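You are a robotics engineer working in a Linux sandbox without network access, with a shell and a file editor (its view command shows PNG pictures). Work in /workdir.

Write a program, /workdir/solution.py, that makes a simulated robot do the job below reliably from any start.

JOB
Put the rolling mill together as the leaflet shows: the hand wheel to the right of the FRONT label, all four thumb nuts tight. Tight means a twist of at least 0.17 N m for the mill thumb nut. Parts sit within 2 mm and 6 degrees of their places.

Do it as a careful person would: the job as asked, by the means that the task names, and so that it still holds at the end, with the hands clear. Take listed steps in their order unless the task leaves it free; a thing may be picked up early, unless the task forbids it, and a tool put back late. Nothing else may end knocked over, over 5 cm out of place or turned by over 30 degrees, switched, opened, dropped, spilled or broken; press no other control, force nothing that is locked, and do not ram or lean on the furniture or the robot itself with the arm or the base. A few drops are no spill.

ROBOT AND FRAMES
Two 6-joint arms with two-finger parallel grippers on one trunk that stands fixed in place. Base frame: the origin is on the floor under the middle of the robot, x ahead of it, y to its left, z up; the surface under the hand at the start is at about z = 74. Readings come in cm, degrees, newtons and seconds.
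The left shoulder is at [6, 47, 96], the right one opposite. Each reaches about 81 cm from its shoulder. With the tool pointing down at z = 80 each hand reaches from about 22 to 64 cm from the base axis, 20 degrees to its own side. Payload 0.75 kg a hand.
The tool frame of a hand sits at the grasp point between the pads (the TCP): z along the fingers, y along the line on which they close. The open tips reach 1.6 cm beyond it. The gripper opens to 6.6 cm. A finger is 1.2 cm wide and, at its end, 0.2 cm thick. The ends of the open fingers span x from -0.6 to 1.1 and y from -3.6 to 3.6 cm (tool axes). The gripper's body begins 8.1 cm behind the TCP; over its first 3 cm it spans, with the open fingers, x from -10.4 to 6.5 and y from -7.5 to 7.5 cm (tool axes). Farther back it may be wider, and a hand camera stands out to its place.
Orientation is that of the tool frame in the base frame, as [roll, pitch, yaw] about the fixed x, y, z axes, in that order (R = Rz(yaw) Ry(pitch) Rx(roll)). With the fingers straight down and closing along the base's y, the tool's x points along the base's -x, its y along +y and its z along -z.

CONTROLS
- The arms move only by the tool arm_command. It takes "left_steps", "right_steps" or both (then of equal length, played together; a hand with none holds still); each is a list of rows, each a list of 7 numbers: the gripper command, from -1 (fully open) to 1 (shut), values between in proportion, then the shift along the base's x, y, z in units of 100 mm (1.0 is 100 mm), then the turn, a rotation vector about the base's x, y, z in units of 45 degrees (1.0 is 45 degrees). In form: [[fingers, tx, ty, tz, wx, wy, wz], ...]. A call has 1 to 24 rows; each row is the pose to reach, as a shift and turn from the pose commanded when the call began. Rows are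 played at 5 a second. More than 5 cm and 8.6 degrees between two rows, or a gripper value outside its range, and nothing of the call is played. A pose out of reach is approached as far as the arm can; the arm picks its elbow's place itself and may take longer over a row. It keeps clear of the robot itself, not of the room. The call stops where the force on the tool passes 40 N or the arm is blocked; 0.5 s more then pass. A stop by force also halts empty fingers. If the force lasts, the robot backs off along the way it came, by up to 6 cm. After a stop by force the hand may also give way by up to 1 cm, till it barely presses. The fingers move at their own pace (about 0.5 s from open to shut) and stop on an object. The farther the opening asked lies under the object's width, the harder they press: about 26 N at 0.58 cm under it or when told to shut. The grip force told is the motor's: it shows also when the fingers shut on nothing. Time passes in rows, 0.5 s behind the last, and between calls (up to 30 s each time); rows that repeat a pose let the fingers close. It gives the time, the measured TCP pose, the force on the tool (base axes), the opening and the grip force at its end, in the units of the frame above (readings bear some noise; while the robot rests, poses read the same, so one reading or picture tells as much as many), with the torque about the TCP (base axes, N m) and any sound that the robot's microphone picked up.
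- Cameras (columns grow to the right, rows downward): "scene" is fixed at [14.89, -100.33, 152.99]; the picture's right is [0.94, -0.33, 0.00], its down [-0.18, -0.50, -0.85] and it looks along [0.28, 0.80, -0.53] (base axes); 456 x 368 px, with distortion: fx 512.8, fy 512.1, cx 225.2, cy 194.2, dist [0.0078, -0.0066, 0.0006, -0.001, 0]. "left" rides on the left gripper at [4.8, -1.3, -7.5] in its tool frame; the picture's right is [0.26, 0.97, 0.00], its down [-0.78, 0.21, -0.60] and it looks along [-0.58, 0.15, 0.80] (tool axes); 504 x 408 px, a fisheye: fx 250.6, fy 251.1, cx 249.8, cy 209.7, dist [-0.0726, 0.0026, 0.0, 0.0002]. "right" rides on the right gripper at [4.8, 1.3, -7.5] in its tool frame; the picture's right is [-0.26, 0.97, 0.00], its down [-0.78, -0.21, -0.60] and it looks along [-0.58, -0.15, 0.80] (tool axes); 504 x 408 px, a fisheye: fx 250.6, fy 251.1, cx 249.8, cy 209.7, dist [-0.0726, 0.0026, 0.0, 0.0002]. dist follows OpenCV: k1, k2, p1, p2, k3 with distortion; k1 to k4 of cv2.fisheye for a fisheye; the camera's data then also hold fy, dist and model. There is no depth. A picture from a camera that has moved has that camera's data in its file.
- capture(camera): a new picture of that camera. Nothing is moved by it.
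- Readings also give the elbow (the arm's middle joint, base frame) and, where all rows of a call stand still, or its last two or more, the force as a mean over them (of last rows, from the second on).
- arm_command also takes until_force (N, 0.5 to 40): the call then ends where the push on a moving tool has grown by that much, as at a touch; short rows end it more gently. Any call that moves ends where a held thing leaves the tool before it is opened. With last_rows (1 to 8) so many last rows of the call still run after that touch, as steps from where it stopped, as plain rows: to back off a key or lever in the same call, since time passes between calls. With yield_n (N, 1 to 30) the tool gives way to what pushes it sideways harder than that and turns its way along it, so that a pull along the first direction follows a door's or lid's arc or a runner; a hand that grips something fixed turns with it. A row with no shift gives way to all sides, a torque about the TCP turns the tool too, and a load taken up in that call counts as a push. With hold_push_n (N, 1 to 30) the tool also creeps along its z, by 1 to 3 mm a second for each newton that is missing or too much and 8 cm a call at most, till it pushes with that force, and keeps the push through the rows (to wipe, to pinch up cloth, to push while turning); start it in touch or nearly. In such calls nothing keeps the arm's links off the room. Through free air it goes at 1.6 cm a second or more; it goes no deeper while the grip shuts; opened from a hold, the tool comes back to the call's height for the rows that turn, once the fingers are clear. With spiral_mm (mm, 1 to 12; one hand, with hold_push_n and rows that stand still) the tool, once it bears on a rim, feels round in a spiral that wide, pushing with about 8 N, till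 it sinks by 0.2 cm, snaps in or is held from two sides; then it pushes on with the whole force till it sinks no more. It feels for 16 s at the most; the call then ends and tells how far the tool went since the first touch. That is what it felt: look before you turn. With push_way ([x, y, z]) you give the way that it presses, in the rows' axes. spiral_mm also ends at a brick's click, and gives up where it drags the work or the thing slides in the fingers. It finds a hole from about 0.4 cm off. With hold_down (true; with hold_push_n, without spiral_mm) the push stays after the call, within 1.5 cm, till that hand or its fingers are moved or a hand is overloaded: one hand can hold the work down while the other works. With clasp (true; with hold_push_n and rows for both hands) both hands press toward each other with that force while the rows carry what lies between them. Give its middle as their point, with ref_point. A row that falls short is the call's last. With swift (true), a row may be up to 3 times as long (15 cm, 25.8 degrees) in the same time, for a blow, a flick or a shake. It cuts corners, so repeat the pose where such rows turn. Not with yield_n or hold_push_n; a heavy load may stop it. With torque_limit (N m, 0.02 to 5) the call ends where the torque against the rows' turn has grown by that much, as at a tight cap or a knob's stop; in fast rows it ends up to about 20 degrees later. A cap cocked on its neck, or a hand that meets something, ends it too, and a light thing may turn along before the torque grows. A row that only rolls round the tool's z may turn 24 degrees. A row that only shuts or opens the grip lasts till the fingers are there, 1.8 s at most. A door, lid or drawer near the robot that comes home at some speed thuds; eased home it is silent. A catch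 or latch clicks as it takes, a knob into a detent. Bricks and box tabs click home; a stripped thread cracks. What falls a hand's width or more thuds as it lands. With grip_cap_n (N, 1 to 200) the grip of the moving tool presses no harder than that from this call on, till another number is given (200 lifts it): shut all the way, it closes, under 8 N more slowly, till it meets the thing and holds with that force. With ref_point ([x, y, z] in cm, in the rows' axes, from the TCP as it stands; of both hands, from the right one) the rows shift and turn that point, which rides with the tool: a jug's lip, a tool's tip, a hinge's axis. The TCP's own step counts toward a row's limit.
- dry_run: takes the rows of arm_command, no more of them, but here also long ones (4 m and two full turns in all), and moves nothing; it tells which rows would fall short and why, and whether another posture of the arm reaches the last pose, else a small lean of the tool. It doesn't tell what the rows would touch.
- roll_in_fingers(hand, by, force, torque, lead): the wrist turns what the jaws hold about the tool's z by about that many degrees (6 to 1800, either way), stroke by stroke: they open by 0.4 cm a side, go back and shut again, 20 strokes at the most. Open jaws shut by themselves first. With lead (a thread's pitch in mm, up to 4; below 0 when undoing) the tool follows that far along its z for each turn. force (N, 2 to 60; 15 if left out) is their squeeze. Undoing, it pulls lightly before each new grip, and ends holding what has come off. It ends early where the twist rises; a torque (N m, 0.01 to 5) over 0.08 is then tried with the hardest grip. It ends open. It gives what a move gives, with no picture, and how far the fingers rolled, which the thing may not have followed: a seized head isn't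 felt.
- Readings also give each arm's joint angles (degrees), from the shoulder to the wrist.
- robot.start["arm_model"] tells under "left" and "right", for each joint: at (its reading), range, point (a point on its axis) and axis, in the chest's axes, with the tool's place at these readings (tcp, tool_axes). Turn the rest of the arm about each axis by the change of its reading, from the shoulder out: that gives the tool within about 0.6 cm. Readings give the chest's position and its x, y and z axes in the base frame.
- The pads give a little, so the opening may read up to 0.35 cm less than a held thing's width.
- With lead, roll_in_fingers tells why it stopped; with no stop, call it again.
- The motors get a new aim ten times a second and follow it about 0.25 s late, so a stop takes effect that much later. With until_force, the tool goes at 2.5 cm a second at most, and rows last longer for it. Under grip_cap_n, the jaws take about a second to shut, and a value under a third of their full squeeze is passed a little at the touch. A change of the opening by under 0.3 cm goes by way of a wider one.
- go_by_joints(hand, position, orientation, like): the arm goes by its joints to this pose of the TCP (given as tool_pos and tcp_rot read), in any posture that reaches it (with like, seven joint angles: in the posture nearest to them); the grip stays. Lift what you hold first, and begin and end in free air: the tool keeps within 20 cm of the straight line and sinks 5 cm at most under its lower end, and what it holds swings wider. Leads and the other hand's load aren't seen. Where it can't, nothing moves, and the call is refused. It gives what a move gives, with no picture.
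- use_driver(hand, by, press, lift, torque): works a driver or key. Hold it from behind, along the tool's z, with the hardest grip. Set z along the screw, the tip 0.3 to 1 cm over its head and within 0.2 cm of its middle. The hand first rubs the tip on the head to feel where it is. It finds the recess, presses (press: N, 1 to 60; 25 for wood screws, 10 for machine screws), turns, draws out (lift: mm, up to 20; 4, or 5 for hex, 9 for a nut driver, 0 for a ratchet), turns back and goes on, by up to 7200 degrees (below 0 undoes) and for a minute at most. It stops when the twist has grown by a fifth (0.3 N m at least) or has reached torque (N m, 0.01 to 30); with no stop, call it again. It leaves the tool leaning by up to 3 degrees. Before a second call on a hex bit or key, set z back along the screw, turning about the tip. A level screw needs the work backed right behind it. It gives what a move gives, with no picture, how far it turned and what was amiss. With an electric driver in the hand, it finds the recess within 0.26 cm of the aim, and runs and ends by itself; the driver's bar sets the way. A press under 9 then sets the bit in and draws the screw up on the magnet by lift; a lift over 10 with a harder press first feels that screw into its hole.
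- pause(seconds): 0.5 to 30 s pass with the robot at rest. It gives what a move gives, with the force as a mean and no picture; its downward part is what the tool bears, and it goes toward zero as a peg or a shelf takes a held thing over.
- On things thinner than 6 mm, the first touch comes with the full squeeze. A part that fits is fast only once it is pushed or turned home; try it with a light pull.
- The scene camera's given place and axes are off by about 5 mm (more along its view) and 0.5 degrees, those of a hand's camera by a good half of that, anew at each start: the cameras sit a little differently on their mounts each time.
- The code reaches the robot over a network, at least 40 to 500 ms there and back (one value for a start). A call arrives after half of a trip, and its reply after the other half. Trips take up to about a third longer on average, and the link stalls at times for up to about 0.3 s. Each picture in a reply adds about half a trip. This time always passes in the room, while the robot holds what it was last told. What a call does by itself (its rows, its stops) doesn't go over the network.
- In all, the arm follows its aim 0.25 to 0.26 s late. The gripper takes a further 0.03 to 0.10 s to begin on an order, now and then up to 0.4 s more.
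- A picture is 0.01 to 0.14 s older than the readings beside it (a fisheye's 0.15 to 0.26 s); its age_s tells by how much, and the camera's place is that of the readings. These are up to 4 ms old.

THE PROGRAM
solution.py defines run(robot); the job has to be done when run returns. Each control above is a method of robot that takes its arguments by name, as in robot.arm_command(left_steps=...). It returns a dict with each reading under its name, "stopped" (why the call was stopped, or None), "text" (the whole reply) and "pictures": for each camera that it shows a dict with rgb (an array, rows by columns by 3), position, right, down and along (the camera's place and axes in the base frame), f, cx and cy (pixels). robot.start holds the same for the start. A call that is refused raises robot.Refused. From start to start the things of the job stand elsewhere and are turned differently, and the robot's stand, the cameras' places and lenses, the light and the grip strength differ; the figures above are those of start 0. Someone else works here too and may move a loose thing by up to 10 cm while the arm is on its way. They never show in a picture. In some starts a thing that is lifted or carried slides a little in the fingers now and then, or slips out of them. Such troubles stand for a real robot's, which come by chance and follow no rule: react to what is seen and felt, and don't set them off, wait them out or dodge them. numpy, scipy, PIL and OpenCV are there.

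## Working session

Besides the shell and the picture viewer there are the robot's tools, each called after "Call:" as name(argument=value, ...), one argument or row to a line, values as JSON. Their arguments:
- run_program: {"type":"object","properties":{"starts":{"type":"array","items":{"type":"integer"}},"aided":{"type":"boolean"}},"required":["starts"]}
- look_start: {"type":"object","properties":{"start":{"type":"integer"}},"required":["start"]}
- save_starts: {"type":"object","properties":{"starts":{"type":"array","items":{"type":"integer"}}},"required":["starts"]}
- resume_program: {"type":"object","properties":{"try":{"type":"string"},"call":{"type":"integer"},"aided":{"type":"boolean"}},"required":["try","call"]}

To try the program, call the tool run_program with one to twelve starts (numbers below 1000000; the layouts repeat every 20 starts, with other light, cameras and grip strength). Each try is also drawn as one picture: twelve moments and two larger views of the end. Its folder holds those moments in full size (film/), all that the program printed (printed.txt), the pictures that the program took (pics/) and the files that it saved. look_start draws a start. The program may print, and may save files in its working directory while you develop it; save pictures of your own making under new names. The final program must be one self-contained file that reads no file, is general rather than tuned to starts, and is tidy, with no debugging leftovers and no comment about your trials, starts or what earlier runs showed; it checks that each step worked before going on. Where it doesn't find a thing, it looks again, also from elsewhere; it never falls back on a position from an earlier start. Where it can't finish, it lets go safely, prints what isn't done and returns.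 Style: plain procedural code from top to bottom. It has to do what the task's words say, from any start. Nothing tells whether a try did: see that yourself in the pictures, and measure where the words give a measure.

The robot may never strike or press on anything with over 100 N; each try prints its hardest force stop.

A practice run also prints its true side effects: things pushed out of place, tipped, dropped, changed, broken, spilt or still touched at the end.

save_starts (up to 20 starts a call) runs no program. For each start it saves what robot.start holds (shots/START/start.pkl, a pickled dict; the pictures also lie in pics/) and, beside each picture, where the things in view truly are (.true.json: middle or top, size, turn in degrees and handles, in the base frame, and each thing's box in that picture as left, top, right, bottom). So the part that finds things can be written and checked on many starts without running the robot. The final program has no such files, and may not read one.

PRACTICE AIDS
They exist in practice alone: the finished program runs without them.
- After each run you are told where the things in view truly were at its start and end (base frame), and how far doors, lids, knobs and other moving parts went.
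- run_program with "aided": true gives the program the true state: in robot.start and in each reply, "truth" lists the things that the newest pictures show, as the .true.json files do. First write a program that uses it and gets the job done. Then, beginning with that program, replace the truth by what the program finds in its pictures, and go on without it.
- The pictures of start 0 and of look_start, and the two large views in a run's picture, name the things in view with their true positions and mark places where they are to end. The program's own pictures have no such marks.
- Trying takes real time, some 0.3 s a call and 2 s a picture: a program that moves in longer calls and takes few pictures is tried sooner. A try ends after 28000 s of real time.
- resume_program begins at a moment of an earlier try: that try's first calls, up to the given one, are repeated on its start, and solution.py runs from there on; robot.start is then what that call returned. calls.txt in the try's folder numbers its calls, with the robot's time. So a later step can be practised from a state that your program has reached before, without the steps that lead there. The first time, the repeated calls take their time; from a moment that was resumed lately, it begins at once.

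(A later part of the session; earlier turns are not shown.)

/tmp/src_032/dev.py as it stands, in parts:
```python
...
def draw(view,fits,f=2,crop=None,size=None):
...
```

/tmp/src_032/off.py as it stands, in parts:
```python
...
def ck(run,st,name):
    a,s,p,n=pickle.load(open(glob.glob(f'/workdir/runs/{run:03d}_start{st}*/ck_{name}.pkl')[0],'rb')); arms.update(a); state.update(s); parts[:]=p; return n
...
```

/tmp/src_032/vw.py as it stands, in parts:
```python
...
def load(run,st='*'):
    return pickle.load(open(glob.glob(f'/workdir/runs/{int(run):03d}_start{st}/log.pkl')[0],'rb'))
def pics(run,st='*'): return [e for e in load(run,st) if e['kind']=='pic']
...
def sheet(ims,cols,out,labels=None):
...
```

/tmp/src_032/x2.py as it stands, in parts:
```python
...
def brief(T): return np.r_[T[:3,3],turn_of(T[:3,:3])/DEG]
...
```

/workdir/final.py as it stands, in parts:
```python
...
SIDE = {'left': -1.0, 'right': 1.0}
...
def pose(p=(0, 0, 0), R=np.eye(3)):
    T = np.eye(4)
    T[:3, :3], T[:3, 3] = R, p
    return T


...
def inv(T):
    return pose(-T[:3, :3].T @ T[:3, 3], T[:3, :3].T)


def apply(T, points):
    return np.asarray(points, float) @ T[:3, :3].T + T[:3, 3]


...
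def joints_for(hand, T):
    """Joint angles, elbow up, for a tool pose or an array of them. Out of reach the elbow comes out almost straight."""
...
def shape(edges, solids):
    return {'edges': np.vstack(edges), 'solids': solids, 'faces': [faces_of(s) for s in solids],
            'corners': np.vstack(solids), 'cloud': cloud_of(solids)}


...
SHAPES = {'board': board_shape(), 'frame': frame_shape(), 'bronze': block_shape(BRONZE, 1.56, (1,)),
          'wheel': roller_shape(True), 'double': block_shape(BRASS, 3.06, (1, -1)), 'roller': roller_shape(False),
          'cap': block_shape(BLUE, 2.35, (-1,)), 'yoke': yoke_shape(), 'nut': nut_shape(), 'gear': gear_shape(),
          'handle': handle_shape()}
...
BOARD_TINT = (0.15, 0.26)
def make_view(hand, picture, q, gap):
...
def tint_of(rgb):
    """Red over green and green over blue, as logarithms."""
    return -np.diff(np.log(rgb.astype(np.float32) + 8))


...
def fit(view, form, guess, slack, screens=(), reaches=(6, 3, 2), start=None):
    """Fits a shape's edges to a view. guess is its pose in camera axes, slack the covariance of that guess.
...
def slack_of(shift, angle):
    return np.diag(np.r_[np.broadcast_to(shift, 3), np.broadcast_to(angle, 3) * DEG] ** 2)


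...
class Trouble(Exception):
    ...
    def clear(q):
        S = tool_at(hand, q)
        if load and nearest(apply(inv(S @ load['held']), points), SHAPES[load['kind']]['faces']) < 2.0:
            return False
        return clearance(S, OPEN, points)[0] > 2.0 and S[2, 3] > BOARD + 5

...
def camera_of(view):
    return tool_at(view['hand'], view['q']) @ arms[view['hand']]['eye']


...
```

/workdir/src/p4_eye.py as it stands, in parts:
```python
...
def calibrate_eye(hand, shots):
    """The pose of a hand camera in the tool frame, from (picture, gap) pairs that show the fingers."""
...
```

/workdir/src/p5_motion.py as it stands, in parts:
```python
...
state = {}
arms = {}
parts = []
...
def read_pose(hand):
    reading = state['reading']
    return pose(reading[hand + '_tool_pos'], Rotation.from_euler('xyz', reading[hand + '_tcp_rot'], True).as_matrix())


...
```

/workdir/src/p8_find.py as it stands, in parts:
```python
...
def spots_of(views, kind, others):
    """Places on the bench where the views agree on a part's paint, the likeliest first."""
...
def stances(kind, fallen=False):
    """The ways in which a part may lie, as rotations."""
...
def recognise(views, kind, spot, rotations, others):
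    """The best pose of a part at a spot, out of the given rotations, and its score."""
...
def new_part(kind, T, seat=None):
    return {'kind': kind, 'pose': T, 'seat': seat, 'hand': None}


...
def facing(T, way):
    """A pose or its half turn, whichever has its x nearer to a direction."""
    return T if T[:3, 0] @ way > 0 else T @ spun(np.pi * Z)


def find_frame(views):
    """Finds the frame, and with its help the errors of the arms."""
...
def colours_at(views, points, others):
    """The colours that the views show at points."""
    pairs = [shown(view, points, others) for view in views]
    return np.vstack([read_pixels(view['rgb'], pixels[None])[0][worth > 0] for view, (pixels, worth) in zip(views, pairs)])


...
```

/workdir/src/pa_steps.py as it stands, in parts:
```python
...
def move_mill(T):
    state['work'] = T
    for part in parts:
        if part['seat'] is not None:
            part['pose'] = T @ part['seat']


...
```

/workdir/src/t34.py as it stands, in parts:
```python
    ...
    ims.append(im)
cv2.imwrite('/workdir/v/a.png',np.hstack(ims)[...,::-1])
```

View /workdir/runs/043_start221/film.png

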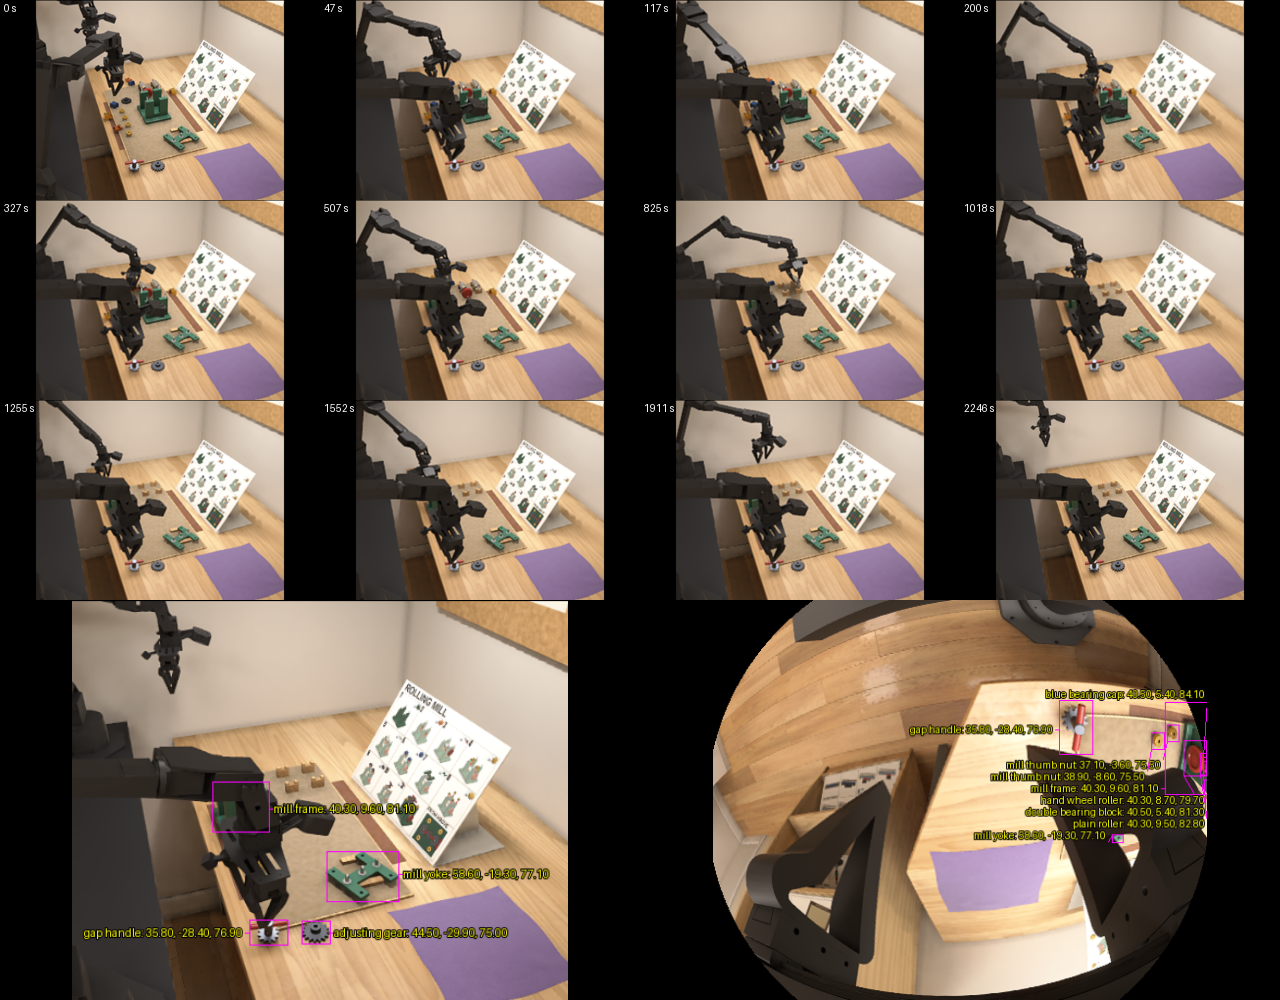

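```bash
cd /workdir/src; sed -n 135,420p pa_steps.py
```

```text
    """Corrects the pose of the mill by a view."""
    shape_mill()
    others = [part for part in neighbours(state['work'][:3, 3]) if part['seat'] is None]
    found = locate(view, 'mill', state['work'], slack_of(0.3 + radius / 2, (0.4, 0.4, 1 + 3 * radius)), radius, others)
    note('  mill %.2f %d' % (found['score'], found['count']), brief(inv(state['work']) @ found['pose']))  # dev
    if found['score'] < (0.22 if found['count'] > 150 else 0.15):
        raise Trouble('the mill is not where it was')
    move_mill(found['pose'])


def spot_mill(views):
    """The score and the pose of the mill in views, which may have been shifted and turned."""
    shape_mill()
    level = pose((*state['work'][:2, 3], BOARD), turn(Z * heading(state['work'][:, 0])))
    camera = camera_of(views[0])
    for span in (0, 4, 12):
        tries = [match(views[0], SHAPES['mill'], inv(camera) @ level @ pose((x, y, 0), turn(Z * yaw * DEG)), 3)
                 for x, y in itertools.product(range(-span, span + 1, 4), repeat=2) for yaw in range(-42, 43, 7)]
        tries = [locate(views[0], 'mill', raised(camera @ seen, BOARD - (camera @ seen)[2, 3]), slack_of(1.0, (1, 1, 5)), 1.5)
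                 for _, seen in sorted(tries, key=lambda t: -t[0])[:3 + span]]
        score, T = refine_over(views, 'mill', max(tries, key=lambda t: t['score'])['pose'], slack_of(0.3, 1), ())
        note('spot mill', span, round(score, 2), brief(T))  # dev
        if score > 0.28:
            break
    return score, T


def find_mill():
    top = state['work'][:3, 3] + (9 + state['troubles'] % 3) * Z
    views = [look_at(top, 9)]
    score, T = spot_mill(views + [look_at(top, 8, views)])
    if score < 0.2:
        raise Trouble('the mill was not found')
    move_mill(T)


def off_seat(part, seat):
    """How far a held part is from its seat, in the mill's axes."""
    return (inv(state['work']) @ held_pose(part) - seat)[:3, 3]


def over_seat(part, seat, height):
    """The tool pose that holds a part at a height over its seat."""
    return state['work'] @ raised(seat, height) @ inv(part['held'])


def foot_of(part, seat):
    """The point of a held part that goes in first, in the tool frame."""
    return apply(part['held'], seat[2, :3] * (SHAPES[part['kind']]['corners'] @ seat[2, :3]).min())


def check_hold(part, seat, height):
    """Makes sure that the hand has room at the seat and reaches a height over it, as the part now sits in the fingers."""
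    hand, tools = part['hand'], np.array([over_seat(part, seat, 0), over_seat(part, seat, height)])
    note('  room %.2f' % clearance(tools[0], gap_of(hand), obstacles())[0])  # dev
    if clearance(tools[0], gap_of(hand), obstacles())[0] < -0.15 or not within_limits(joints_at(hand, tools), -3.5).all():
        raise Trouble(f'the {part["kind"]} has shifted in the fingers')


def line_up(part, seat, height):
    """Brings a held part to a height over its seat, by sight."""
    hand = part['hand']
    for tries in range(4):
        view = look(hand)
        see_held(part, view, 0.0 if tries else 0.4)
        see_mill(view, 0.0 if tries else 0.6)
        note('  line', off_seat(part, seat), turn_of((inv(state['work']) @ held_pose(part) @ inv(seat))[:3, :3]) / DEG)  # dev
        check_hold(part, seat, height)
        if np.all(abs(off_seat(part, seat) - (height + 0.45) * Z) < (0.3, 0.3, 0.45)):
            break
        slide(hand, over_seat(part, seat, height + 0.45))
    lower(part, seat, height)
    settle(hand, over_seat(part, seat, height), foot_of(part, seat), 0.035, 0.17)
    note('  line', off_seat(part, seat))  # dev


def lower(part, seat, height):
    """Aims a held part at a height over its seat. Tells how far it stays above that."""
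    hand, T = part['hand'], over_seat(part, seat, height)
    q = joints_at(hand, T)
    if abs(q[0] - joints(hand)[0]) < 0.25 * DEG:
        q[0] = joints(hand)[0]
    follow(hand, [trimmed(hand, q, T, foot_of(part, seat))[0]], 0.7, free=False)
    note('  lower %.2f' % height, off_seat(part, seat), state['reading'][hand + '_force'], gap_of(hand))  # dev
    return off_seat(part, seat)[2] - height


def feel(part, seat, radius):
    """Rubs a held part round in a widening spiral, by the wrist, so that it finds its way in."""
    hand, q, foot = part['hand'], joints(part['hand']), foot_of(part, seat)
    middle, aims = over_seat(part, seat, off_seat(part, seat)[2]), []
    pivot, wiggle = pose(apply(middle, foot)), (5.5 if part['kind'] == 'handle' else 1.5) * DEG
    for share in [*np.linspace(0, 1, 23), 0]:
        angle = 6 * np.pi * share
        sway = pose(radius * share ** 0.7 * turn(Z * angle)[0], turn(Z * wiggle * np.sin(1.4 * angle)))
        wrist = aim_for(hand, trimmed(hand, q, pivot @ sway @ inv(pivot) @ middle, foot)[0])
        aims.append(np.r_[arms[hand]['aim'][:3], wrist[3:]])
    play(hand, aims)
    note('  feel', off_seat(part, seat), state['reading'][hand + '_force'], gap_of(hand))  # dev


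def sink(part, seat, heights, radius):
    """Lowers a held part through heights, feeling for the way where it is held up. Tells whether it got there."""
    for height in heights:
        for more in (0, 0.2):
            if lower(part, seat, height - more) < 0.33 + more:
                break
            feel(part, seat, radius + more)
            if off_seat(part, seat)[2] - height < 0.25:
                break
        else:
            return False
    return True


def press_home(part, seat):
    """Presses a held part onto its seat. Tells whether it is seen to be there."""
    if lower(part, seat, -0.3) > 0.42:
        feel(part, seat, 0.2)
    view = look(part['hand'])
    see_held(part, view, 0.0)
    see_mill(view)
    note('  home', off_seat(part, seat))  # dev
    return np.all(abs(off_seat(part, seat)) < ((0.3, 0.3, 0.25) if part['kind'] == 'nut' else (0.3, 0.5, 0.4)))


def insert(part, seat, gates):
    """Puts a held part on its seat. gates are the heights over it at which it may catch."""
    hand = part['hand']
    travel(hand, over_seat(part, seat, gates[0] + 1.6))
    for radius in (0.2, 0.3) * 2:
        for gate, next_gate in zip(gates, gates[1:] + (-0.2,)):
            if gate == gates[0] or part['kind'] in ROLLERS:
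                line_up(part, seat, gate + 0.3)
            count = int((gate - next_gate - 0.8) / 1.5 + 1.8)
            if not sink(part, seat, np.linspace(gate - 0.5, next_gate + 0.35, count), radius):
                break
        else:
            if press_home(part, seat):
                part.update(seat=seat, pose=state['work'] @ seat)
                let_go(part, LET_GO, max(gates[0], 3))
                return
        note('RETRY')  # dev
        slide(hand, over_seat(part, seat, gates[0] + 0.9), 1.2, free=False)
        regain_aim(hand)
    raise Trouble(f'the {part["kind"]} does not go in')


def sits_on(kind, T, seat):
    """Whether a part at T is on a seat. A nut may be screwed down from there, and teeth have to stand so that they mesh."""
    actual = inv(state['work']) @ T
    shift, angles = (actual - seat)[:3, 3], turn_of((actual @ inv(seat))[:3, :3]) / DEG
    return (np.all(abs(shift + np.clip(-shift[2], 0, THREAD if kind == 'nut' else 0.3) * Z) < 0.35)
            and np.all(abs(angles) < (13, 13, 4.5 if kind in ('gear', 'handle') else 13)))


def note_seat(part, seat):
    """Takes a part for built in, as it is seen to sit on a seat."""
    actual = inv(state['work']) @ part['pose']
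    shift = np.clip((actual - seat)[:3, 3], (-0.07, -0.07, -THREAD * (part['kind'] == 'nut')), (0.07, 0.07, 0))
    part['seat'] = pose(seat[:3, 3] + shift, turn(turn_of((actual @ inv(seat))[:3, :3]) * Z) @ seat[:3, :3])
    move_mill(state['work'])


def check_seated(part, hand, seat, gates):
    """Looks whether a part sits on its seat and not higher up."""
    set_gap(hand, OPEN if part['kind'] not in ROLLERS else 4.5)
    view = look(hand)
    see_mill(view, 0.4)
    heights = (0, *gates, -THREAD / 2, -THREAD) if part['kind'] == 'nut' else (0, *gates)
    tries = [(locate(view, part['kind'], state['work'] @ raised(seat, height), slack_of(0.15, 3), 0,
                     neighbours(part['pose'][:3, 3], part)), height) for height in heights]
    found = max(tries, key=lambda t: t[0]['score'] - 0.05 * (t[1] > 0))[0]
    note('  SEATED', part['kind'], '%.2f %d' % (found['score'], found['count']), (inv(state['work']) @ found['pose'] - seat)[:3, 3], np.array([t[0]['score'] for t in tries]), true_of(part))  # dev
    if found['score'] < 0.24:
        lose(part, 'is not seen on its seat')
    part['pose'] = found['pose']
    if not sits_on(part['kind'], part['pose'], seat):
        lose(part, 'does not sit right')
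    note_seat(part, seat)


def seated_at(kind, seat):
    return next((part for part in parts if part['kind'] == kind and part['seat'] is not None
                 and length((part['seat'] - seat)[:3, 3]) < 1), None)


def loose(kind, seat):
    """The loose part of a kind that lies nearest to a seat."""
    if missing(kind):
        raise Trouble(f'a {kind} was not found')
    return min((part for part in parts if part['kind'] == kind and part['seat'] is None),
               key=lambda part: length((part['pose'] - state['work'] @ seat)[:3, 3]))


def clear_ground(ground, mill, spared=None):
    """Sets aside the small parts that lie on some ground or too near the mill's next place. Tells whether there were any."""
    state['lane'] = ground
    in_the_way = [part for part in parts if is_small(part) and part is not spared
                  and (cKDTree(ground).query(footprint(part['kind'], part['pose']))[0].min() < 1.1
                       or mill is not state['work'] and hemmed_in(part, mill))]
    for part in in_the_way:
        seats = next(seats for kind, seats, _ in STEPS if kind == part['kind'])
        hand, grip, width, goal, _ = plan(part, seats, mill, aside=True)
        pick(part, hand, grip, width)
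        set_down(part, goal)
    state['lane'] = ground[:0]
    return bool(in_the_way)


def mount(kind, seats, gates):
    if seated_at(kind, seats[0]):
        return
    part = loose(kind, seats[0])
    for seat in seats:
        if sits_on(kind, part['pose'], seat):
            return note_seat(part, seat)
    for _ in range(7):
        hand, grip, width, goal, seat = plan(part, seats, state['work'])
        if seat is not None:
            pick(part, hand, grip, width)
            insert(part, seat, gates)
            return check_seated(part, hand, seat, gates)
        if not clear_ground(footprint(kind, goal), state['work'], part):
            pick(part, hand, grip, width)
            set_down(part, goal)
    raise Trouble(f'the {kind} cannot be brought to the mill')


def mesh(kind, seats, gates):
    """Mounts the handle. If that has failed before, the gears are looked at first, as they may have turned."""
    for _, gear_seats, gear_gates in STEPS[-3:-1]:
        mount('gear', gear_seats, gear_gates)
        if state['tries']:
            gear = seated_at('gear', gear_seats[0])
            check_seated(gear, look_at(gear['pose'][:3, 3], 3)['hand'], gear_seats[0], gear_gates)
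    mount(kind, seats, gates)


# ---------------------------------------------------------------- tightening the nuts

NUT_POINT = np.array([0.35, 0.0, 1.48])
# Twists in N m: that which tells that a nut is down, that with which it is tightened, and the least that it must bear.
SNUG, FIRM, TIGHT = 0.12, 0.28, 0.19


def rolled(hand, nut, roll):
    """The upright tool pose with the fingertips round a nut, well clear of the yoke, and the last joint at a roll."""
    x, y, z = nut['seat'][:3, 3]
    T = state['work'] @ pose((x, y, max(z - 0.1, 12.22)), turn(np.pi * Y))
    ahead = (roll - joints_at(hand, T)[5] + np.pi) % (2 * np.pi) - np.pi
    return T @ spun(Z * SIDE[hand] * ahead) @ pose(-NUT_POINT)


def roll_to(hand, nut, roll, pace, **options):
    """Rolls the fingers round a nut, while the rest of the wrist keeps them centred on it."""
    q, start, aims = joints(hand), arms[hand]['aim'][5], []
    for angle in np.linspace(start, roll, int(abs(roll - start) / pace) + 2)[1:]:
        aims.append([*aim_for(hand, trimmed(hand, np.r_[q[:5], angle], rolled(hand, nut, angle), NUT_POINT)[0])[:5], angle])
    play(hand, aims, swift=pace > 8 * DEG, **options)


def twist(hand, nut, start, by, limit):
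    """Grips a nut at a roll and turns it on, both in degrees. Tells whether its twist rose to the limit."""
    first, last = SIDE[hand] * DEG * np.array([start, start + by])
    roll_to(hand, nut, first, 23.8 * DEG)
    back = apply(inv(rolled(hand, nut, joints(hand)[5])) @ tool(hand), NUT_POINT)[2] - 1.48  # dev
    settle(hand, rolled(hand, nut, first), NUT_POINT, 0.1, 0.17)
    set_gap(hand, 0)
    if not 1.9 < gap_of(hand) < 2.7:
        set_gap(hand, 3.6)
        raise Trouble('a nut was missed')
    roll_to(hand, nut, last, by / 13.9 * DEG, torque_limit=limit)
    note('  twist', limit, gap_of(hand), round(SIDE[hand] * joints(hand)[5] / DEG - start), '%.2f' % -back, apply(inv(state['work']) @ tool(hand), NUT_POINT) - (*nut['seat'][:2, 3], 12))  # dev
    met = 'torque' in (state['reading']['stopped'] or '')
    set_gap(hand, 3.6)
    nut['seat'] = raised(nut['seat'], -min(PITCH * by / 360, nut['seat'][2, 3] + THREAD - STUD_TOP))
    if not arms[hand]['sure']:
        regain_aim(hand)
        slide(hand, rolled(hand, nut, joints(hand)[5]), free=False)
    return met


def tighten(kind, seats, gates):
    mount(kind, seats, gates)
    nut = seated_at(kind, seats[0])
```

```bash
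cd /workdir; cat runs/043_start221/printed.txt | head -8; python3 - <<'E'
import glob,os,re
L=[l.split() for l in open('/workdir/runs/043_start221/calls.txt')]
s=''
for l in L[440:900]:
    if l[3]=='capture': s+=f' {l[0]}@{float(l[1]):.0f}'
print(s)
E
cat runs/043_start221/pics/995_left.json | head -c 600
```

```text
Trying again, because the nut is not where it was.
Trying again, because the double slipped from the fingers.
Trying again, because the cap slipped from the fingers.
Trying again, because the cap slipped from the fingers.
Trying again, because the cap does not go in.
Trying again, because the cap does not go in.
Trying again, because the cap is not seen on its seat.
Trying again, because a cap was not found.
 442@803 446@810 449@818 455@825 458@835 460@836 469@846 476@853 480@859 482@864 492@875 497@884 499@890 501@894 503@899 505@902 511@909 513@915 515@916 530@942 534@948 536@954 547@970 549@975 551@982 553@988 555@994 563@1003 565@1008 567@1010 580@1032 588@1050 600@1072 619@1112 621@1116 623@1121 629@1128 631@1132 633@1134 646@1157 661@1186 673@1209 692@1247 694@1250 696@1255 703@1264 705@1268 707@1270 722@1300 724@1303 737@1326 739@1328 754@1353 756@1356 766@1372 770@1378 774@1385 776@1388 779@1398 782@1407 785@1414 787@1418 791@1429 794@1438 797@1448 800@1457 804@1470 806@1473 808@1476 810@1479 812@1482 814@1487 816@1492 818@1494 820@1498 823@1503 825@1506 827@1509 829@1512 831@1515 833@1520 835@1525 837@1528 839@1531 844@1541 846@1546 849@1553 851@1556 854@1568 857@1576 860@1589 862@1593 865@1602 867@1606 869@1609 871@1612 873@1614 875@1620 877@1624 879@1627 881@1631 884@1635 886@1638 888@1641 890@1644 892@1647 894@1652 896@1657 898@1660 900@1663
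{"position": [35.03, 18.67, 90.65], "right": [-0.8541, 0.5199, 0.0165], "down": [0.4296, 0.6873, 0.5858], "along": [0.2932, 0.5074, -0.8103], "f": 250.6, "cx": 249.8, "cy": 209.7, "fy": 251.1, "dist": [-0.0726, 0.0026, 0.0, 0.0002], "model": "fisheye", "age_s": 0.221}
```

```bash
cd /workdir/src; cat > pics.py <<'E'
# pics.py RUN START from to step [cols] [crop x0,y0,x1,y1]: contact sheet of the pictures of a run without logs
import sys,glob,cv2,numpy as np,os
run,st,a,b,step=map(int,sys.argv[1:6]); cols=int(sys.argv[6]) if len(sys.argv)>6 else 8
box=eval(sys.argv[7]) if len(sys.argv)>7 else (60,10,440,400)
F=sorted((int(os.path.basename(f).split('_')[0]),f) for f in glob.glob(f'/workdir/runs/{run:03d}_start{st}*/pics/*.png'))
F=[f for f in F if a<=f[0]<=b][::step]; w=1600//cols; out=[]
for n,f in F:
    im=cv2.imread(f)[box[1]:box[3],box[0]:box[2]][::-1,::-1]; im=cv2.resize(im,(w,w*im.shape[0]//im.shape[1]),interpolation=cv2.INTER_AREA if w<im.shape[1] else cv2.INTER_CUBIC)
    im=(255*(im/255.)**.8).astype(np.uint8); cv2.putText(im,str(n),(3,14),0,.5,(0,255,255),1,cv2.LINE_AA); out.append(im)
out+=[0*out[0]]*(-len(out)%cols)
cv2.imwrite('/workdir/v/a.png',np.vstack([np.hstack(out[k:k+cols]) for k in range(0,len(out),cols)])); print(len(F))
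E
python3 pics.py 43 221 500 800 3 10
```

```text
17
```

View /workdir/v/a.png

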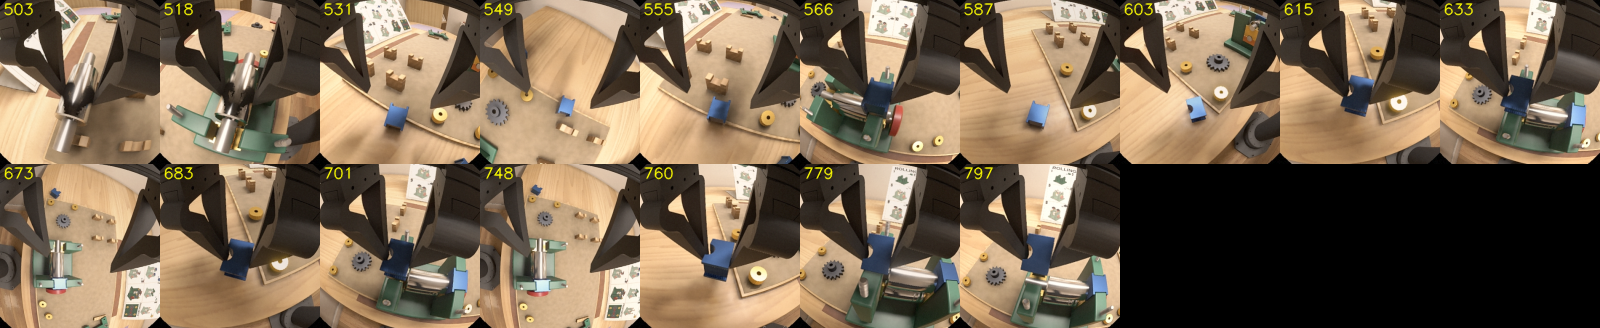

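```bash
cd /workdir/src; python3 pics.py 43 221 555 634 1 5 100,0,400,300; sed -n 1,50p p2c_parts.py
```

```text
16


CORNERS = ((1, -1), (1, 1), (-1, -1), (-1, 1))
STUDS = [(4.3 * i, 4.2 * j) for i, j in CORNERS]
POST_TOP, STUD_TOP, THREAD, PITCH = 10.5, 12.7, 0.62, 0.1
TABLE, BOARD, STAND, STAND_FRONT = 74.0, 74.8, 86.5, 18.0
BOARD_SPAN = np.array([(-19.3, 12.8), (-30.0, 30.0)])
CRADLES = [(8.7, 21.0, 3.1), (1.4, 21.0, 3.1)]


def frame_shape():
    edges = [plate(oblong((-6.25, 6.25), (-7.5, 7.5)), 0, 1.2, 0.25, GREEN, 0.6)]
    solids = [box((-6.25, 6.25), (-7.5, 7.5), (0, 1.2))]
    for (i, j), stud in zip(CORNERS, STUDS):
        xs, ys = (1.4 * i, 5.3 * i), (3.3 * j, 5.1 * j)
        post = oblong(xs, ys)
        rising = uprights(post, 1.2, POST_TOP, 0.08, GREEN, 0.5)
        edges += [outline(np.vstack([post, post[:1]]), POST_TOP, 1, 0.08, GREEN, 0.3),
                  rising[(abs(rising[:, 0]) > 3) | (rising[:, 2] > 3.7)],
                  edge((-1.4, ys[i > 0], 3.3), (1.4, ys[i > 0], 3.3), Z, i * j * Y, 0.08, GREEN, 0.4),
                  barrel(*stud, POST_TOP, STUD_TOP, 0.28, STEEL), ring(*stud, STUD_TOP, 0.28, 1, 0.08, STEEL)]
        solids += [box(xs, ys, (0, POST_TOP)), drum(*stud, POST_TOP, STUD_TOP, 0.28)]
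    return shape(edges, solids + [box((-1.4, 1.4), (3.3 * j, 5.1 * j), (0, 3.3)) for j in (-1, 1)])


def block_shape(paint, height, grooves):
    """A bearing block, grooved in its top (1), its bottom (-1) or both."""
    top, plan, groove = height / 2, letter_h(1.67, 1.235, 1.3, 0.95), 0.735
    edges = [uprights(plan, -top, top, 0.01, paint)]
    for facing in (1, -1):
        if facing in grooves:
            land = np.vstack([(groove, -1.235), plan[:6], (groove, 1.235), (groove, -1.235)])
            a = np.linspace(0.2, np.pi - 0.2, 9)
            out = np.c_[np.cos(a), 0 * a, -facing * np.sin(a)]
            for s in (1, -1):
                edges += [outline(s * land, facing * top, facing, 0.01, paint),
                          samples(groove * out + [0, 1.235 * s, facing * top], np.cross(Y, out), s * Y, -out, 0.01, paint)]
        else:
            edges.append(outline(np.vstack([plan, plan[:1]]), facing * top, facing, 0.01, paint))
    solids = [box((-groove, groove), (-1.235, 1.235), [f * (top - groove * (f in grooves)) for f in (-1, 1)])]
    solids += [box((s * groove, s * 1.3), (-1.235, 1.235), (-top, top)) for s in (1, -1)]
    return shape(edges, solids + [box((1.3 * i, 1.67 * i), (0.95 * j, 1.235 * j), (-top, top)) for i, j in CORNERS])


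def rod(T, low, high, radius, rounding, paint):
    """Edges and solid of a cylinder along the z axis of T."""
    edges = [barrel(0, 0, low, high, radius, paint), ring(0, 0, high, radius, 1, rounding, paint),
             ring(0, 0, low, radius, -1, rounding, paint)]
    return moved(T, np.vstack(edges)), apply(T, drum(0, 0, low, high, radius))
```

View /workdir/v/a.png

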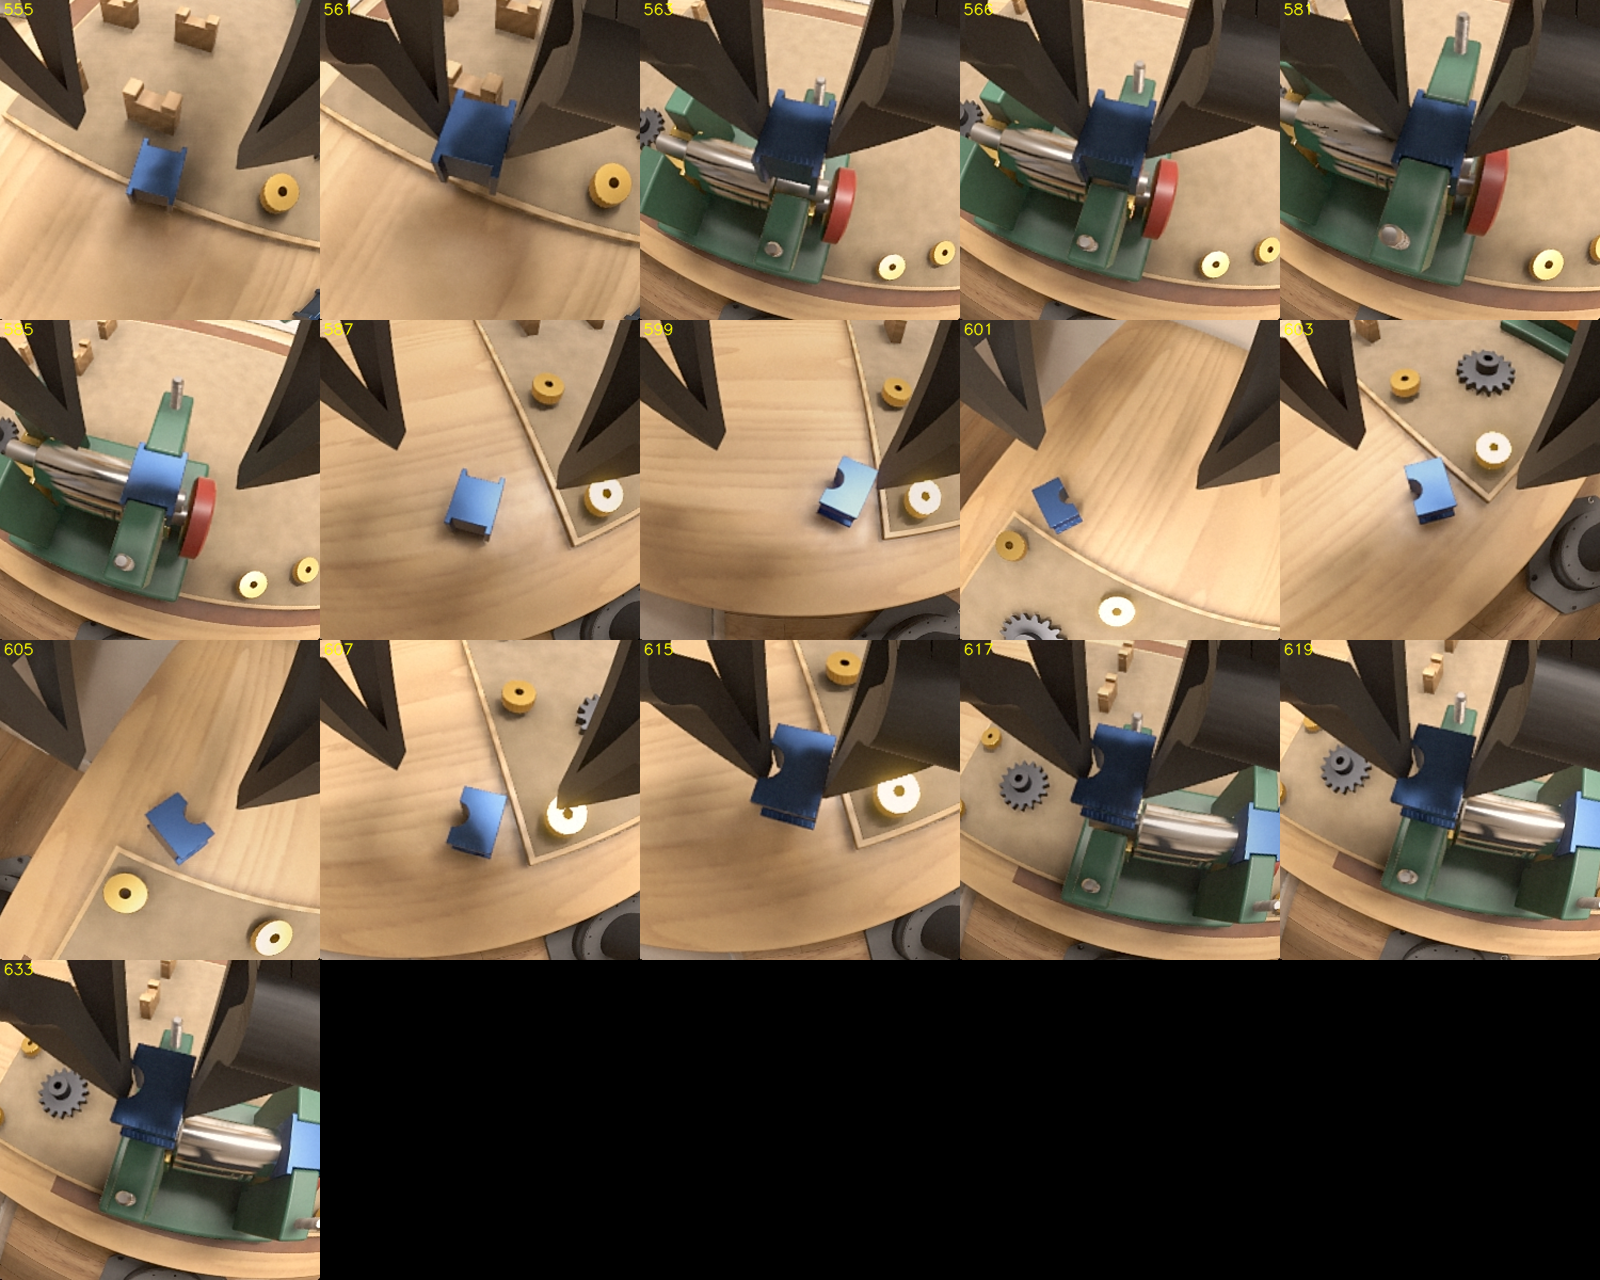

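```bash
cd /workdir/src; sed -n '/^def label_side/,$p' p8_find.py; cat t41.py | head -50; sed -n '/^def make_view/,/^def /p' p3a_view.py p4_eye.py; grep -n "^def " p4_eye.py p3a_view.py p5_motion.py | cut -c1-110
```

```text
def label_side(mill):
    """The frame's pose with the FRONT label, which is lighter than the paint beside it, at its front."""
    mill = facing(mill, X)
    hand = nearer_hand(mill[:3, 3])
    park(OTHER[hand])
    travel(hand, mill @ pose((-15, 0, 16), turn(160 * DEG * Y)))
    view = look(hand)
    label, beside = (colours_at([view], apply(mill, [(-6.3, s * y, 0.6) for y in np.linspace(*ys, 10) for s in (1, -1)]), ())
                     for ys in ((0.2, 2.6), (3.7, 6.5)))
    note('label', len(label), len(beside), label[:, 0].mean() / beside[:, 0].mean())  # dev
    bare = min(len(label), len(beside)) > 5 and label[:, 0].mean() < 1.15 * beside[:, 0].mean()
    return mill @ spun(np.pi * Z) if bare else mill


# Tool position, lean and spin of the left hand for the views of the bench. The right hand mirrors them.
ROUND = (((36, 43, 96), -5, 0), ((51, 42, 96), 0, 50), ((59, 27, 97), 15, 70), ((46, 27, 95), -8, 20),
         ((49, 13, 96), 12, -30), ((52, 9, 95), 25, 120), ((40, 8, 95), 0, 0), ((32, 14, 95), -10, -40),
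         ((33, 28, 95), -12, 30))


def look_round(extra_spin=0):
    views = []
    for hand, side in SIDE.items():
        park(OTHER[hand])
        arms[hand]['gap'] = OPEN
        for position, lean, spin in ROUND:
            travel(hand, hanging(hand, np.array(position) * [1, -side, 1], lean, -side * (spin + extra_spin)))
            views.append(look(hand))
    return views


def survey():
    """Calibrates cameras and arms, and finds the frame and the loose parts."""
    parts.clear()
    for hand in SIDE:
        park(hand)
        shots = []
        for gap in (1.3, 3.3, OPEN):
            set_gap(hand, gap)
            shots.append((state['robot'].capture(camera=hand)['pictures'][hand], gap_of(hand)))
        arms[hand].update(eye=calibrate_eye(hand, shots), error=np.zeros(9))
    views = look_round(-15 * state['troubles'] % 45)
    state['home'] = label_side(find_frame(views))
    parts.extend([new_part('frame', state['home'], pose()), new_part('board', state['home'])])
    move_mill(state['home'])
    bare = apply(state['home'], [(x, y, 0) for x in np.arange(-17, 12, 1.5) for y in (-14, -12, -10, 10, 12)])
    for hand in SIDE:
        colours = colours_at([view for view in views if view['hand'] == hand], bare, parts[:1])
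        unclipped = colours[:, 0] <= max(240, np.percentile(colours[:, 0], 15))
        arms[hand]['tint'] = np.median(tint_of(colours[unclipped]), 0)
    for view in views:
        view['paints'].clear()
        del view['worth']
    find_parts(views, False)
    find_parts(views, True)
    search_bench()


def find_below(views, kind, tops):
    """Adds a part if the views show it about at one of some poses or straight below that."""
    others = neighbours(tops[0][:3, 3])
    camera, screens = camera_of(views[0]), screens_in(views[0], others)
    tries = [match(views[0], SHAPES[kind], inv(camera) @ raised(T, -drop), 1.0, screens)
             for T in with_teeth_turned(kind, tops) for drop in np.arange(0, T[2, 3] - TABLE, 0.5)]
    score, T = max((refine_over(views, kind, camera @ seen, slack_of(0.3, 6), others)
                    for _, seen in sorted(tries, key=lambda t: -t[0])[:5]), key=lambda t: t[0])
    note('below', kind, round(score, 2), brief(T))  # dev
    if score > 0.36 and not any(overlap(new_part(kind, T), other) for other in others
                                if other['kind'] not in ('frame', 'yoke', 'gear') or other['kind'] == kind):
        parts.append(new_part(kind, T))


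def search_near(kind):
    """Looks for a lost part around the place where it was last."""
    T = state['last seen'][kind]
    seat = min((state['work'] @ seats[0] for name, seats, _ in STEPS if name == kind and not seated_at(kind, seats[0])),
               key=lambda seat: length((seat - T)[:3, 3]))
    places = [(raised(seat, 3), BOARD + 11)] * int(length((T - state['work'])[:2, 3]) < 12) + [(T, BOARD)]
    for top, height in places:
        if missing(kind):
            point, radius = np.r_[top[:2, 3], height], 2 + SIGNS[kind][2] + state['troubles'] % 3
            views = [look_at(point, radius)]
            views.append(look_at(point, radius + 4, views))
            if top is T:
                find_parts(views, True)
            if missing(kind):
                find_below(views, kind, [T] + [top] * (top is not T))


def search_bench():
    """Looks over the whole bench again if a part is missing."""
    if parts and any(map(missing, COUNTS)):
        find_parts(look_round(10 * (state['troubles'] % 4) - 20), True)


from off import *
import time
for d in sorted(glob.glob('/workdir/runs/03[24589]_start*'))[int(sys.argv[1])::2]:
    run,st=int(d.split('/')[-1][:3]),int(d.split('start')[-1])
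    if not glob.glob(d+'/ck_0.pkl'): continue
    n=ck(run,st,0); L=numbered(run,st); P=[e for k,e in L.items() if k<=n and e['kind']=='pic']; del L
    if len(P)>40: continue
    V=[mk(p) for p in P[6:24]]; del parts[2:]; state['last seen']={}; state['tries']=0
    t=time.process_time(); find_parts(V,False); out=[]
    G=state['home']@pose(-true_F(st))
    for tr in layout(st):
        if tr['kind'] not in COUNTS: continue
        c=apply(G,tr['centre']); m=[p for p in parts if p['kind']==tr['kind'] and length(p['pose'][:3,3]-c)<1.5]
        if not m: out.append('MISS '+tr['kind'])
        elif abs(tilt_of(m[0]['pose'])/DEG-tr['tilt'])>8 and tr['kind'] not in ROLLERS: out.append('%s tilt %.0f/%.0f'%(tr['kind'],tilt_of(m[0]['pose'])/DEG,tr['tilt']))
    print(run,st,'pics',len(P),'found',len(parts)-2,'%.0fs'%(time.process_time()-t),out,flush=True)
def make_view(hand, picture, q, gap):
    eye = arms[hand]['eye']
    lens = {key: picture[key] for key in ('f', 'fy', 'cx', 'cy', 'dist', 'model')}
    if 'clear' not in arms[hand]:
        rows, columns = np.indices(picture['rgb'].shape[:2])
        clear = np.hypot(columns - lens['cx'], rows - lens['cy']) < 246
        clear &= rays(lens, np.dstack([columns, rows])) @ eye[2, :3] > 0.08
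        arms[hand]['clear'] = np.pad(clear[3:-3, 3:-3], 3)
    soft = cv2.GaussianBlur(picture['rgb'].astype(np.float32), (0, 0), 0.7)
    channels = cv2.transform(soft, OPPONENT)
    gx, gy = (cv2.Sobel(channels, -1, dx, 1 - dx).round().astype(np.int16) for dx in (1, 0))
    return {'hand': hand, 'q': q, 'lens': lens, 'rgb': soft.astype(np.uint8), 'gx': gx, 'gy': gy, 'paints': {},
            'floor': 12 + 0.12 * channels[..., 0], 'clear': arms[hand]['clear'],
            'fingers': faces_in(inv(eye), [faces_of(solid) for solid in finger_solids(gap, 0.08)])}


def tint_of(rgb):
p4_eye.py:3:def finger_outline(gap):
p4_eye.py:16:def calibrate_eye(hand, shots):
p3a_view.py:10:def make_view(hand, picture, q, gap):
p3a_view.py:26:def tint_of(rgb):
p3a_view.py:31:def paint_map(view, paint, glints=True):
p5_motion.py:20:def read_pose(hand):
p5_motion.py:25:def joints(hand):
p5_motion.py:29:def tool_at(hand, q):
p5_motion.py:33:def joints_at(hand, T):
p5_motion.py:37:def tool(hand):
p5_motion.py:41:def gap_of(hand):
p5_motion.py:45:def nearer_hand(point):
p5_motion.py:49:def within_limits(q, spare=0.0):
p5_motion.py:53:def hanging(hand, position, lean=0.0, spin=0.0):
p5_motion.py:59:def play(hand, aims, **options):
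p5_motion.py:77:def aim_for(hand, q, way=0):
p5_motion.py:83:def lose_aim(hand):
p5_motion.py:88:def regain_aim(hand):
p5_motion.py:108:def rows_between(hand, a, b, pace):
p5_motion.py:121:def follow(hand, path, pace=4.0, free=True, again=True):
p5_motion.py:152:def line_of(hand, start, end, spacing=2.0):
p5_motion.py:159:def slide(hand, T, pace=2.5, free=True):
p5_motion.py:163:def rates_of(hand, q, point):
p5_motion.py:170:def miss_of(hand, q, T, point):
p5_motion.py:176:def trimmed(hand, q, T, point, moving=()):
p5_motion.py:187:def settle(hand, T, point, across, height, tries=5):
p5_motion.py:202:def set_gap(hand, gap, **options):
```

Call:
save_starts(
  starts=[221],
)

```text
shots/221: start.pkl, pics/000_scene.true.json, pics/000_right.true.json, pics/000_left.true.json
```

```bash
cd /workdir/src; export OMP_NUM_THREADS=1 OPENBLAS_NUM_THREADS=1; sed -n 16,24p p4_eye.py; sed -n 20,28p p5_motion.py; cat > rp.py <<'E'
# offline views from a run without logs: setup(run,start) redoes the survey, view_at(call,gap)
from off import *
import json,os
from PIL import Image
RP={}
def picture(n):
    f=glob.glob(RP['d']+'/pics/%03d_*.png'%n)[0]; h=f.split('_')[-1][:-4]
    p=json.load(open(f[:-3]+'json')); p['rgb']=np.array(Image.open(f).convert('RGB')); return h,p
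def cam_pose(p): return pose(p['position'],Rotation.from_matrix(np.c_[p['right'],p['down'],p['along']]).as_matrix())
def set_reading(h,p):
    T=cam_pose(p)@inv(RP[h]); state['reading']={**RP['start'],h+'_tool_pos':T[:3,3],h+'_tcp_rot':Rotation.from_matrix(T[:3,:3]).as_euler('xyz',True)}; return T
def view_at(n,gap=6.6):
    h,p=picture(n); v=make_view(h,p,joints_for(h,set_reading(h,p)),gap); v['n']=n; return v
def setup(run,st):
    RP['d']=glob.glob(f'/workdir/runs/{run:03d}_start{st}*')[0]; S=RP['start']=pickle.load(open(f'/workdir/shots/{st}/start.pkl','rb')); state['reading']=S
    for h in SIDE: RP[h]=inv(read_pose(h))@cam_pose(S['pictures'][h])
    state.update({'last seen':{},'tries':0,'troubles':0,'barred':[],'lane':np.zeros((0,2))})
    if os.path.exists(RP['d']+'/ck_0.pkl'): return ck(run,st,0)
    N=sorted(int(os.path.basename(f).split('_')[0]) for f in glob.glob(RP['d']+'/pics/*.png')); N=[n for n in N if n>0]; parts.clear()
    for k,h in enumerate(SIDE):
        arms[h]={'error':np.zeros(9),'tint':BOARD_TINT}; shots=[(picture(n)[1],g) for n,g in zip(N[3*k:],(1.3,3.3,6.6))]
        set_reading(h,shots[-1][0]); arms[h]['eye']=calibrate_eye(h,shots)
    views=[view_at(n) for n in N[6:24]]
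    state['home']=facing(find_frame(views),X); parts.extend([new_part('frame',state['home'],pose()),new_part('board',state['home'])]); move_mill(state['home'])
    bare = apply(state['home'], [(x, y, 0) for x in np.arange(-17, 12, 1.5) for y in (-14, -12, -10, 10, 12)])
    for hand in SIDE:
        colours = colours_at([view for view in views if view['hand'] == hand], bare, parts[:1])
        arms[hand]['tint'] = np.median(tint_of(colours[colours[:, 0] <= max(240, np.percentile(colours[:, 0], 15))]), 0)
    pickle.dump((arms,{k:v for k,v in state.items() if k!='robot'},parts,N[24]),open(RP['d']+'/ck_0.pkl','wb'))
E
cat > t44.py <<'E'
from rp import *
setup(43,221); print(brief(state['home']),state['residual'])
V=[view_at(n) for n in (599,601,603,605,607)]
spot=spots_of(V,'cap',[])[0]; print(spot); out=[]; names=[]
for W in (V[2:4],V[:2],V[4:]):
  for fallen in (False,True):
    sc,T=recognise(W,'cap',spot,stances('cap',fallen),[]); print(fallen,round(sc,3),brief(T))
    for v in W:
        r=fit(v,SHAPES['cap'],inv(camera_of(v))@T,slack_of(.2,2),[],(3,2)); out.append(draw(v,[r],crop=10,size=320)); names.append('%d %d %.2f'%(v['n'],fallen,r['score']))
sheet(out,5,'a.png',names)
E
python3 t44.py
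```

```text
def calibrate_eye(hand, shots):
    """The pose of a hand camera in the tool frame, from (picture, gap) pairs that show the fingers."""
    mount = pose((4.8, 1.27 * SIDE[hand], -7.48), turn(Z * (90 + 14.85 * SIDE[hand]) * DEG) @ turn(X * -36.65 * DEG))
    points, ways = np.array([finger_outline(gap) for _, gap in shots]).swapaxes(0, 1)

    def drawn(step):
        T = inv(stepped(mount, step))
        pixels = project(shots[0][0], apply(T, points))
        return pixels, unit(project(shots[0][0], apply(T, points + 0.01 * ways)) - pixels)[..., ::-1] * [-1, 1]
def read_pose(hand):
    reading = state['reading']
    return pose(reading[hand + '_tool_pos'], Rotation.from_euler('xyz', reading[hand + '_tcp_rot'], True).as_matrix())


def joints(hand):
    return joints_for(hand, read_pose(hand))


spot frame 0.65
frame 15 0.71 [54.19  3.34 74.8   0.    0.    0.29]
[54.19  3.34 74.8   0.    0.    0.29] 0.7053271039202007
[38.  35.6 76. ]
False 0.332 [ 38.46  35.43  74.94   6.35  -0.33 151.53]
True 0.425 [ 38.24  35.62  75.69  89.   -18.78 -25.02]
False 0.387 [ 38.48  35.44  75.01   0.76   0.21 151.07]
True 0.646 [ 38.04  35.68  75.23  88.19 -21.51 -22.8 ]
False 0.445 [ 37.74  35.87  74.93  -0.64  -0.51 151.72]
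True 0.747 [ 37.99  35.67  75.41  88.18 -22.52 -22.05]
```

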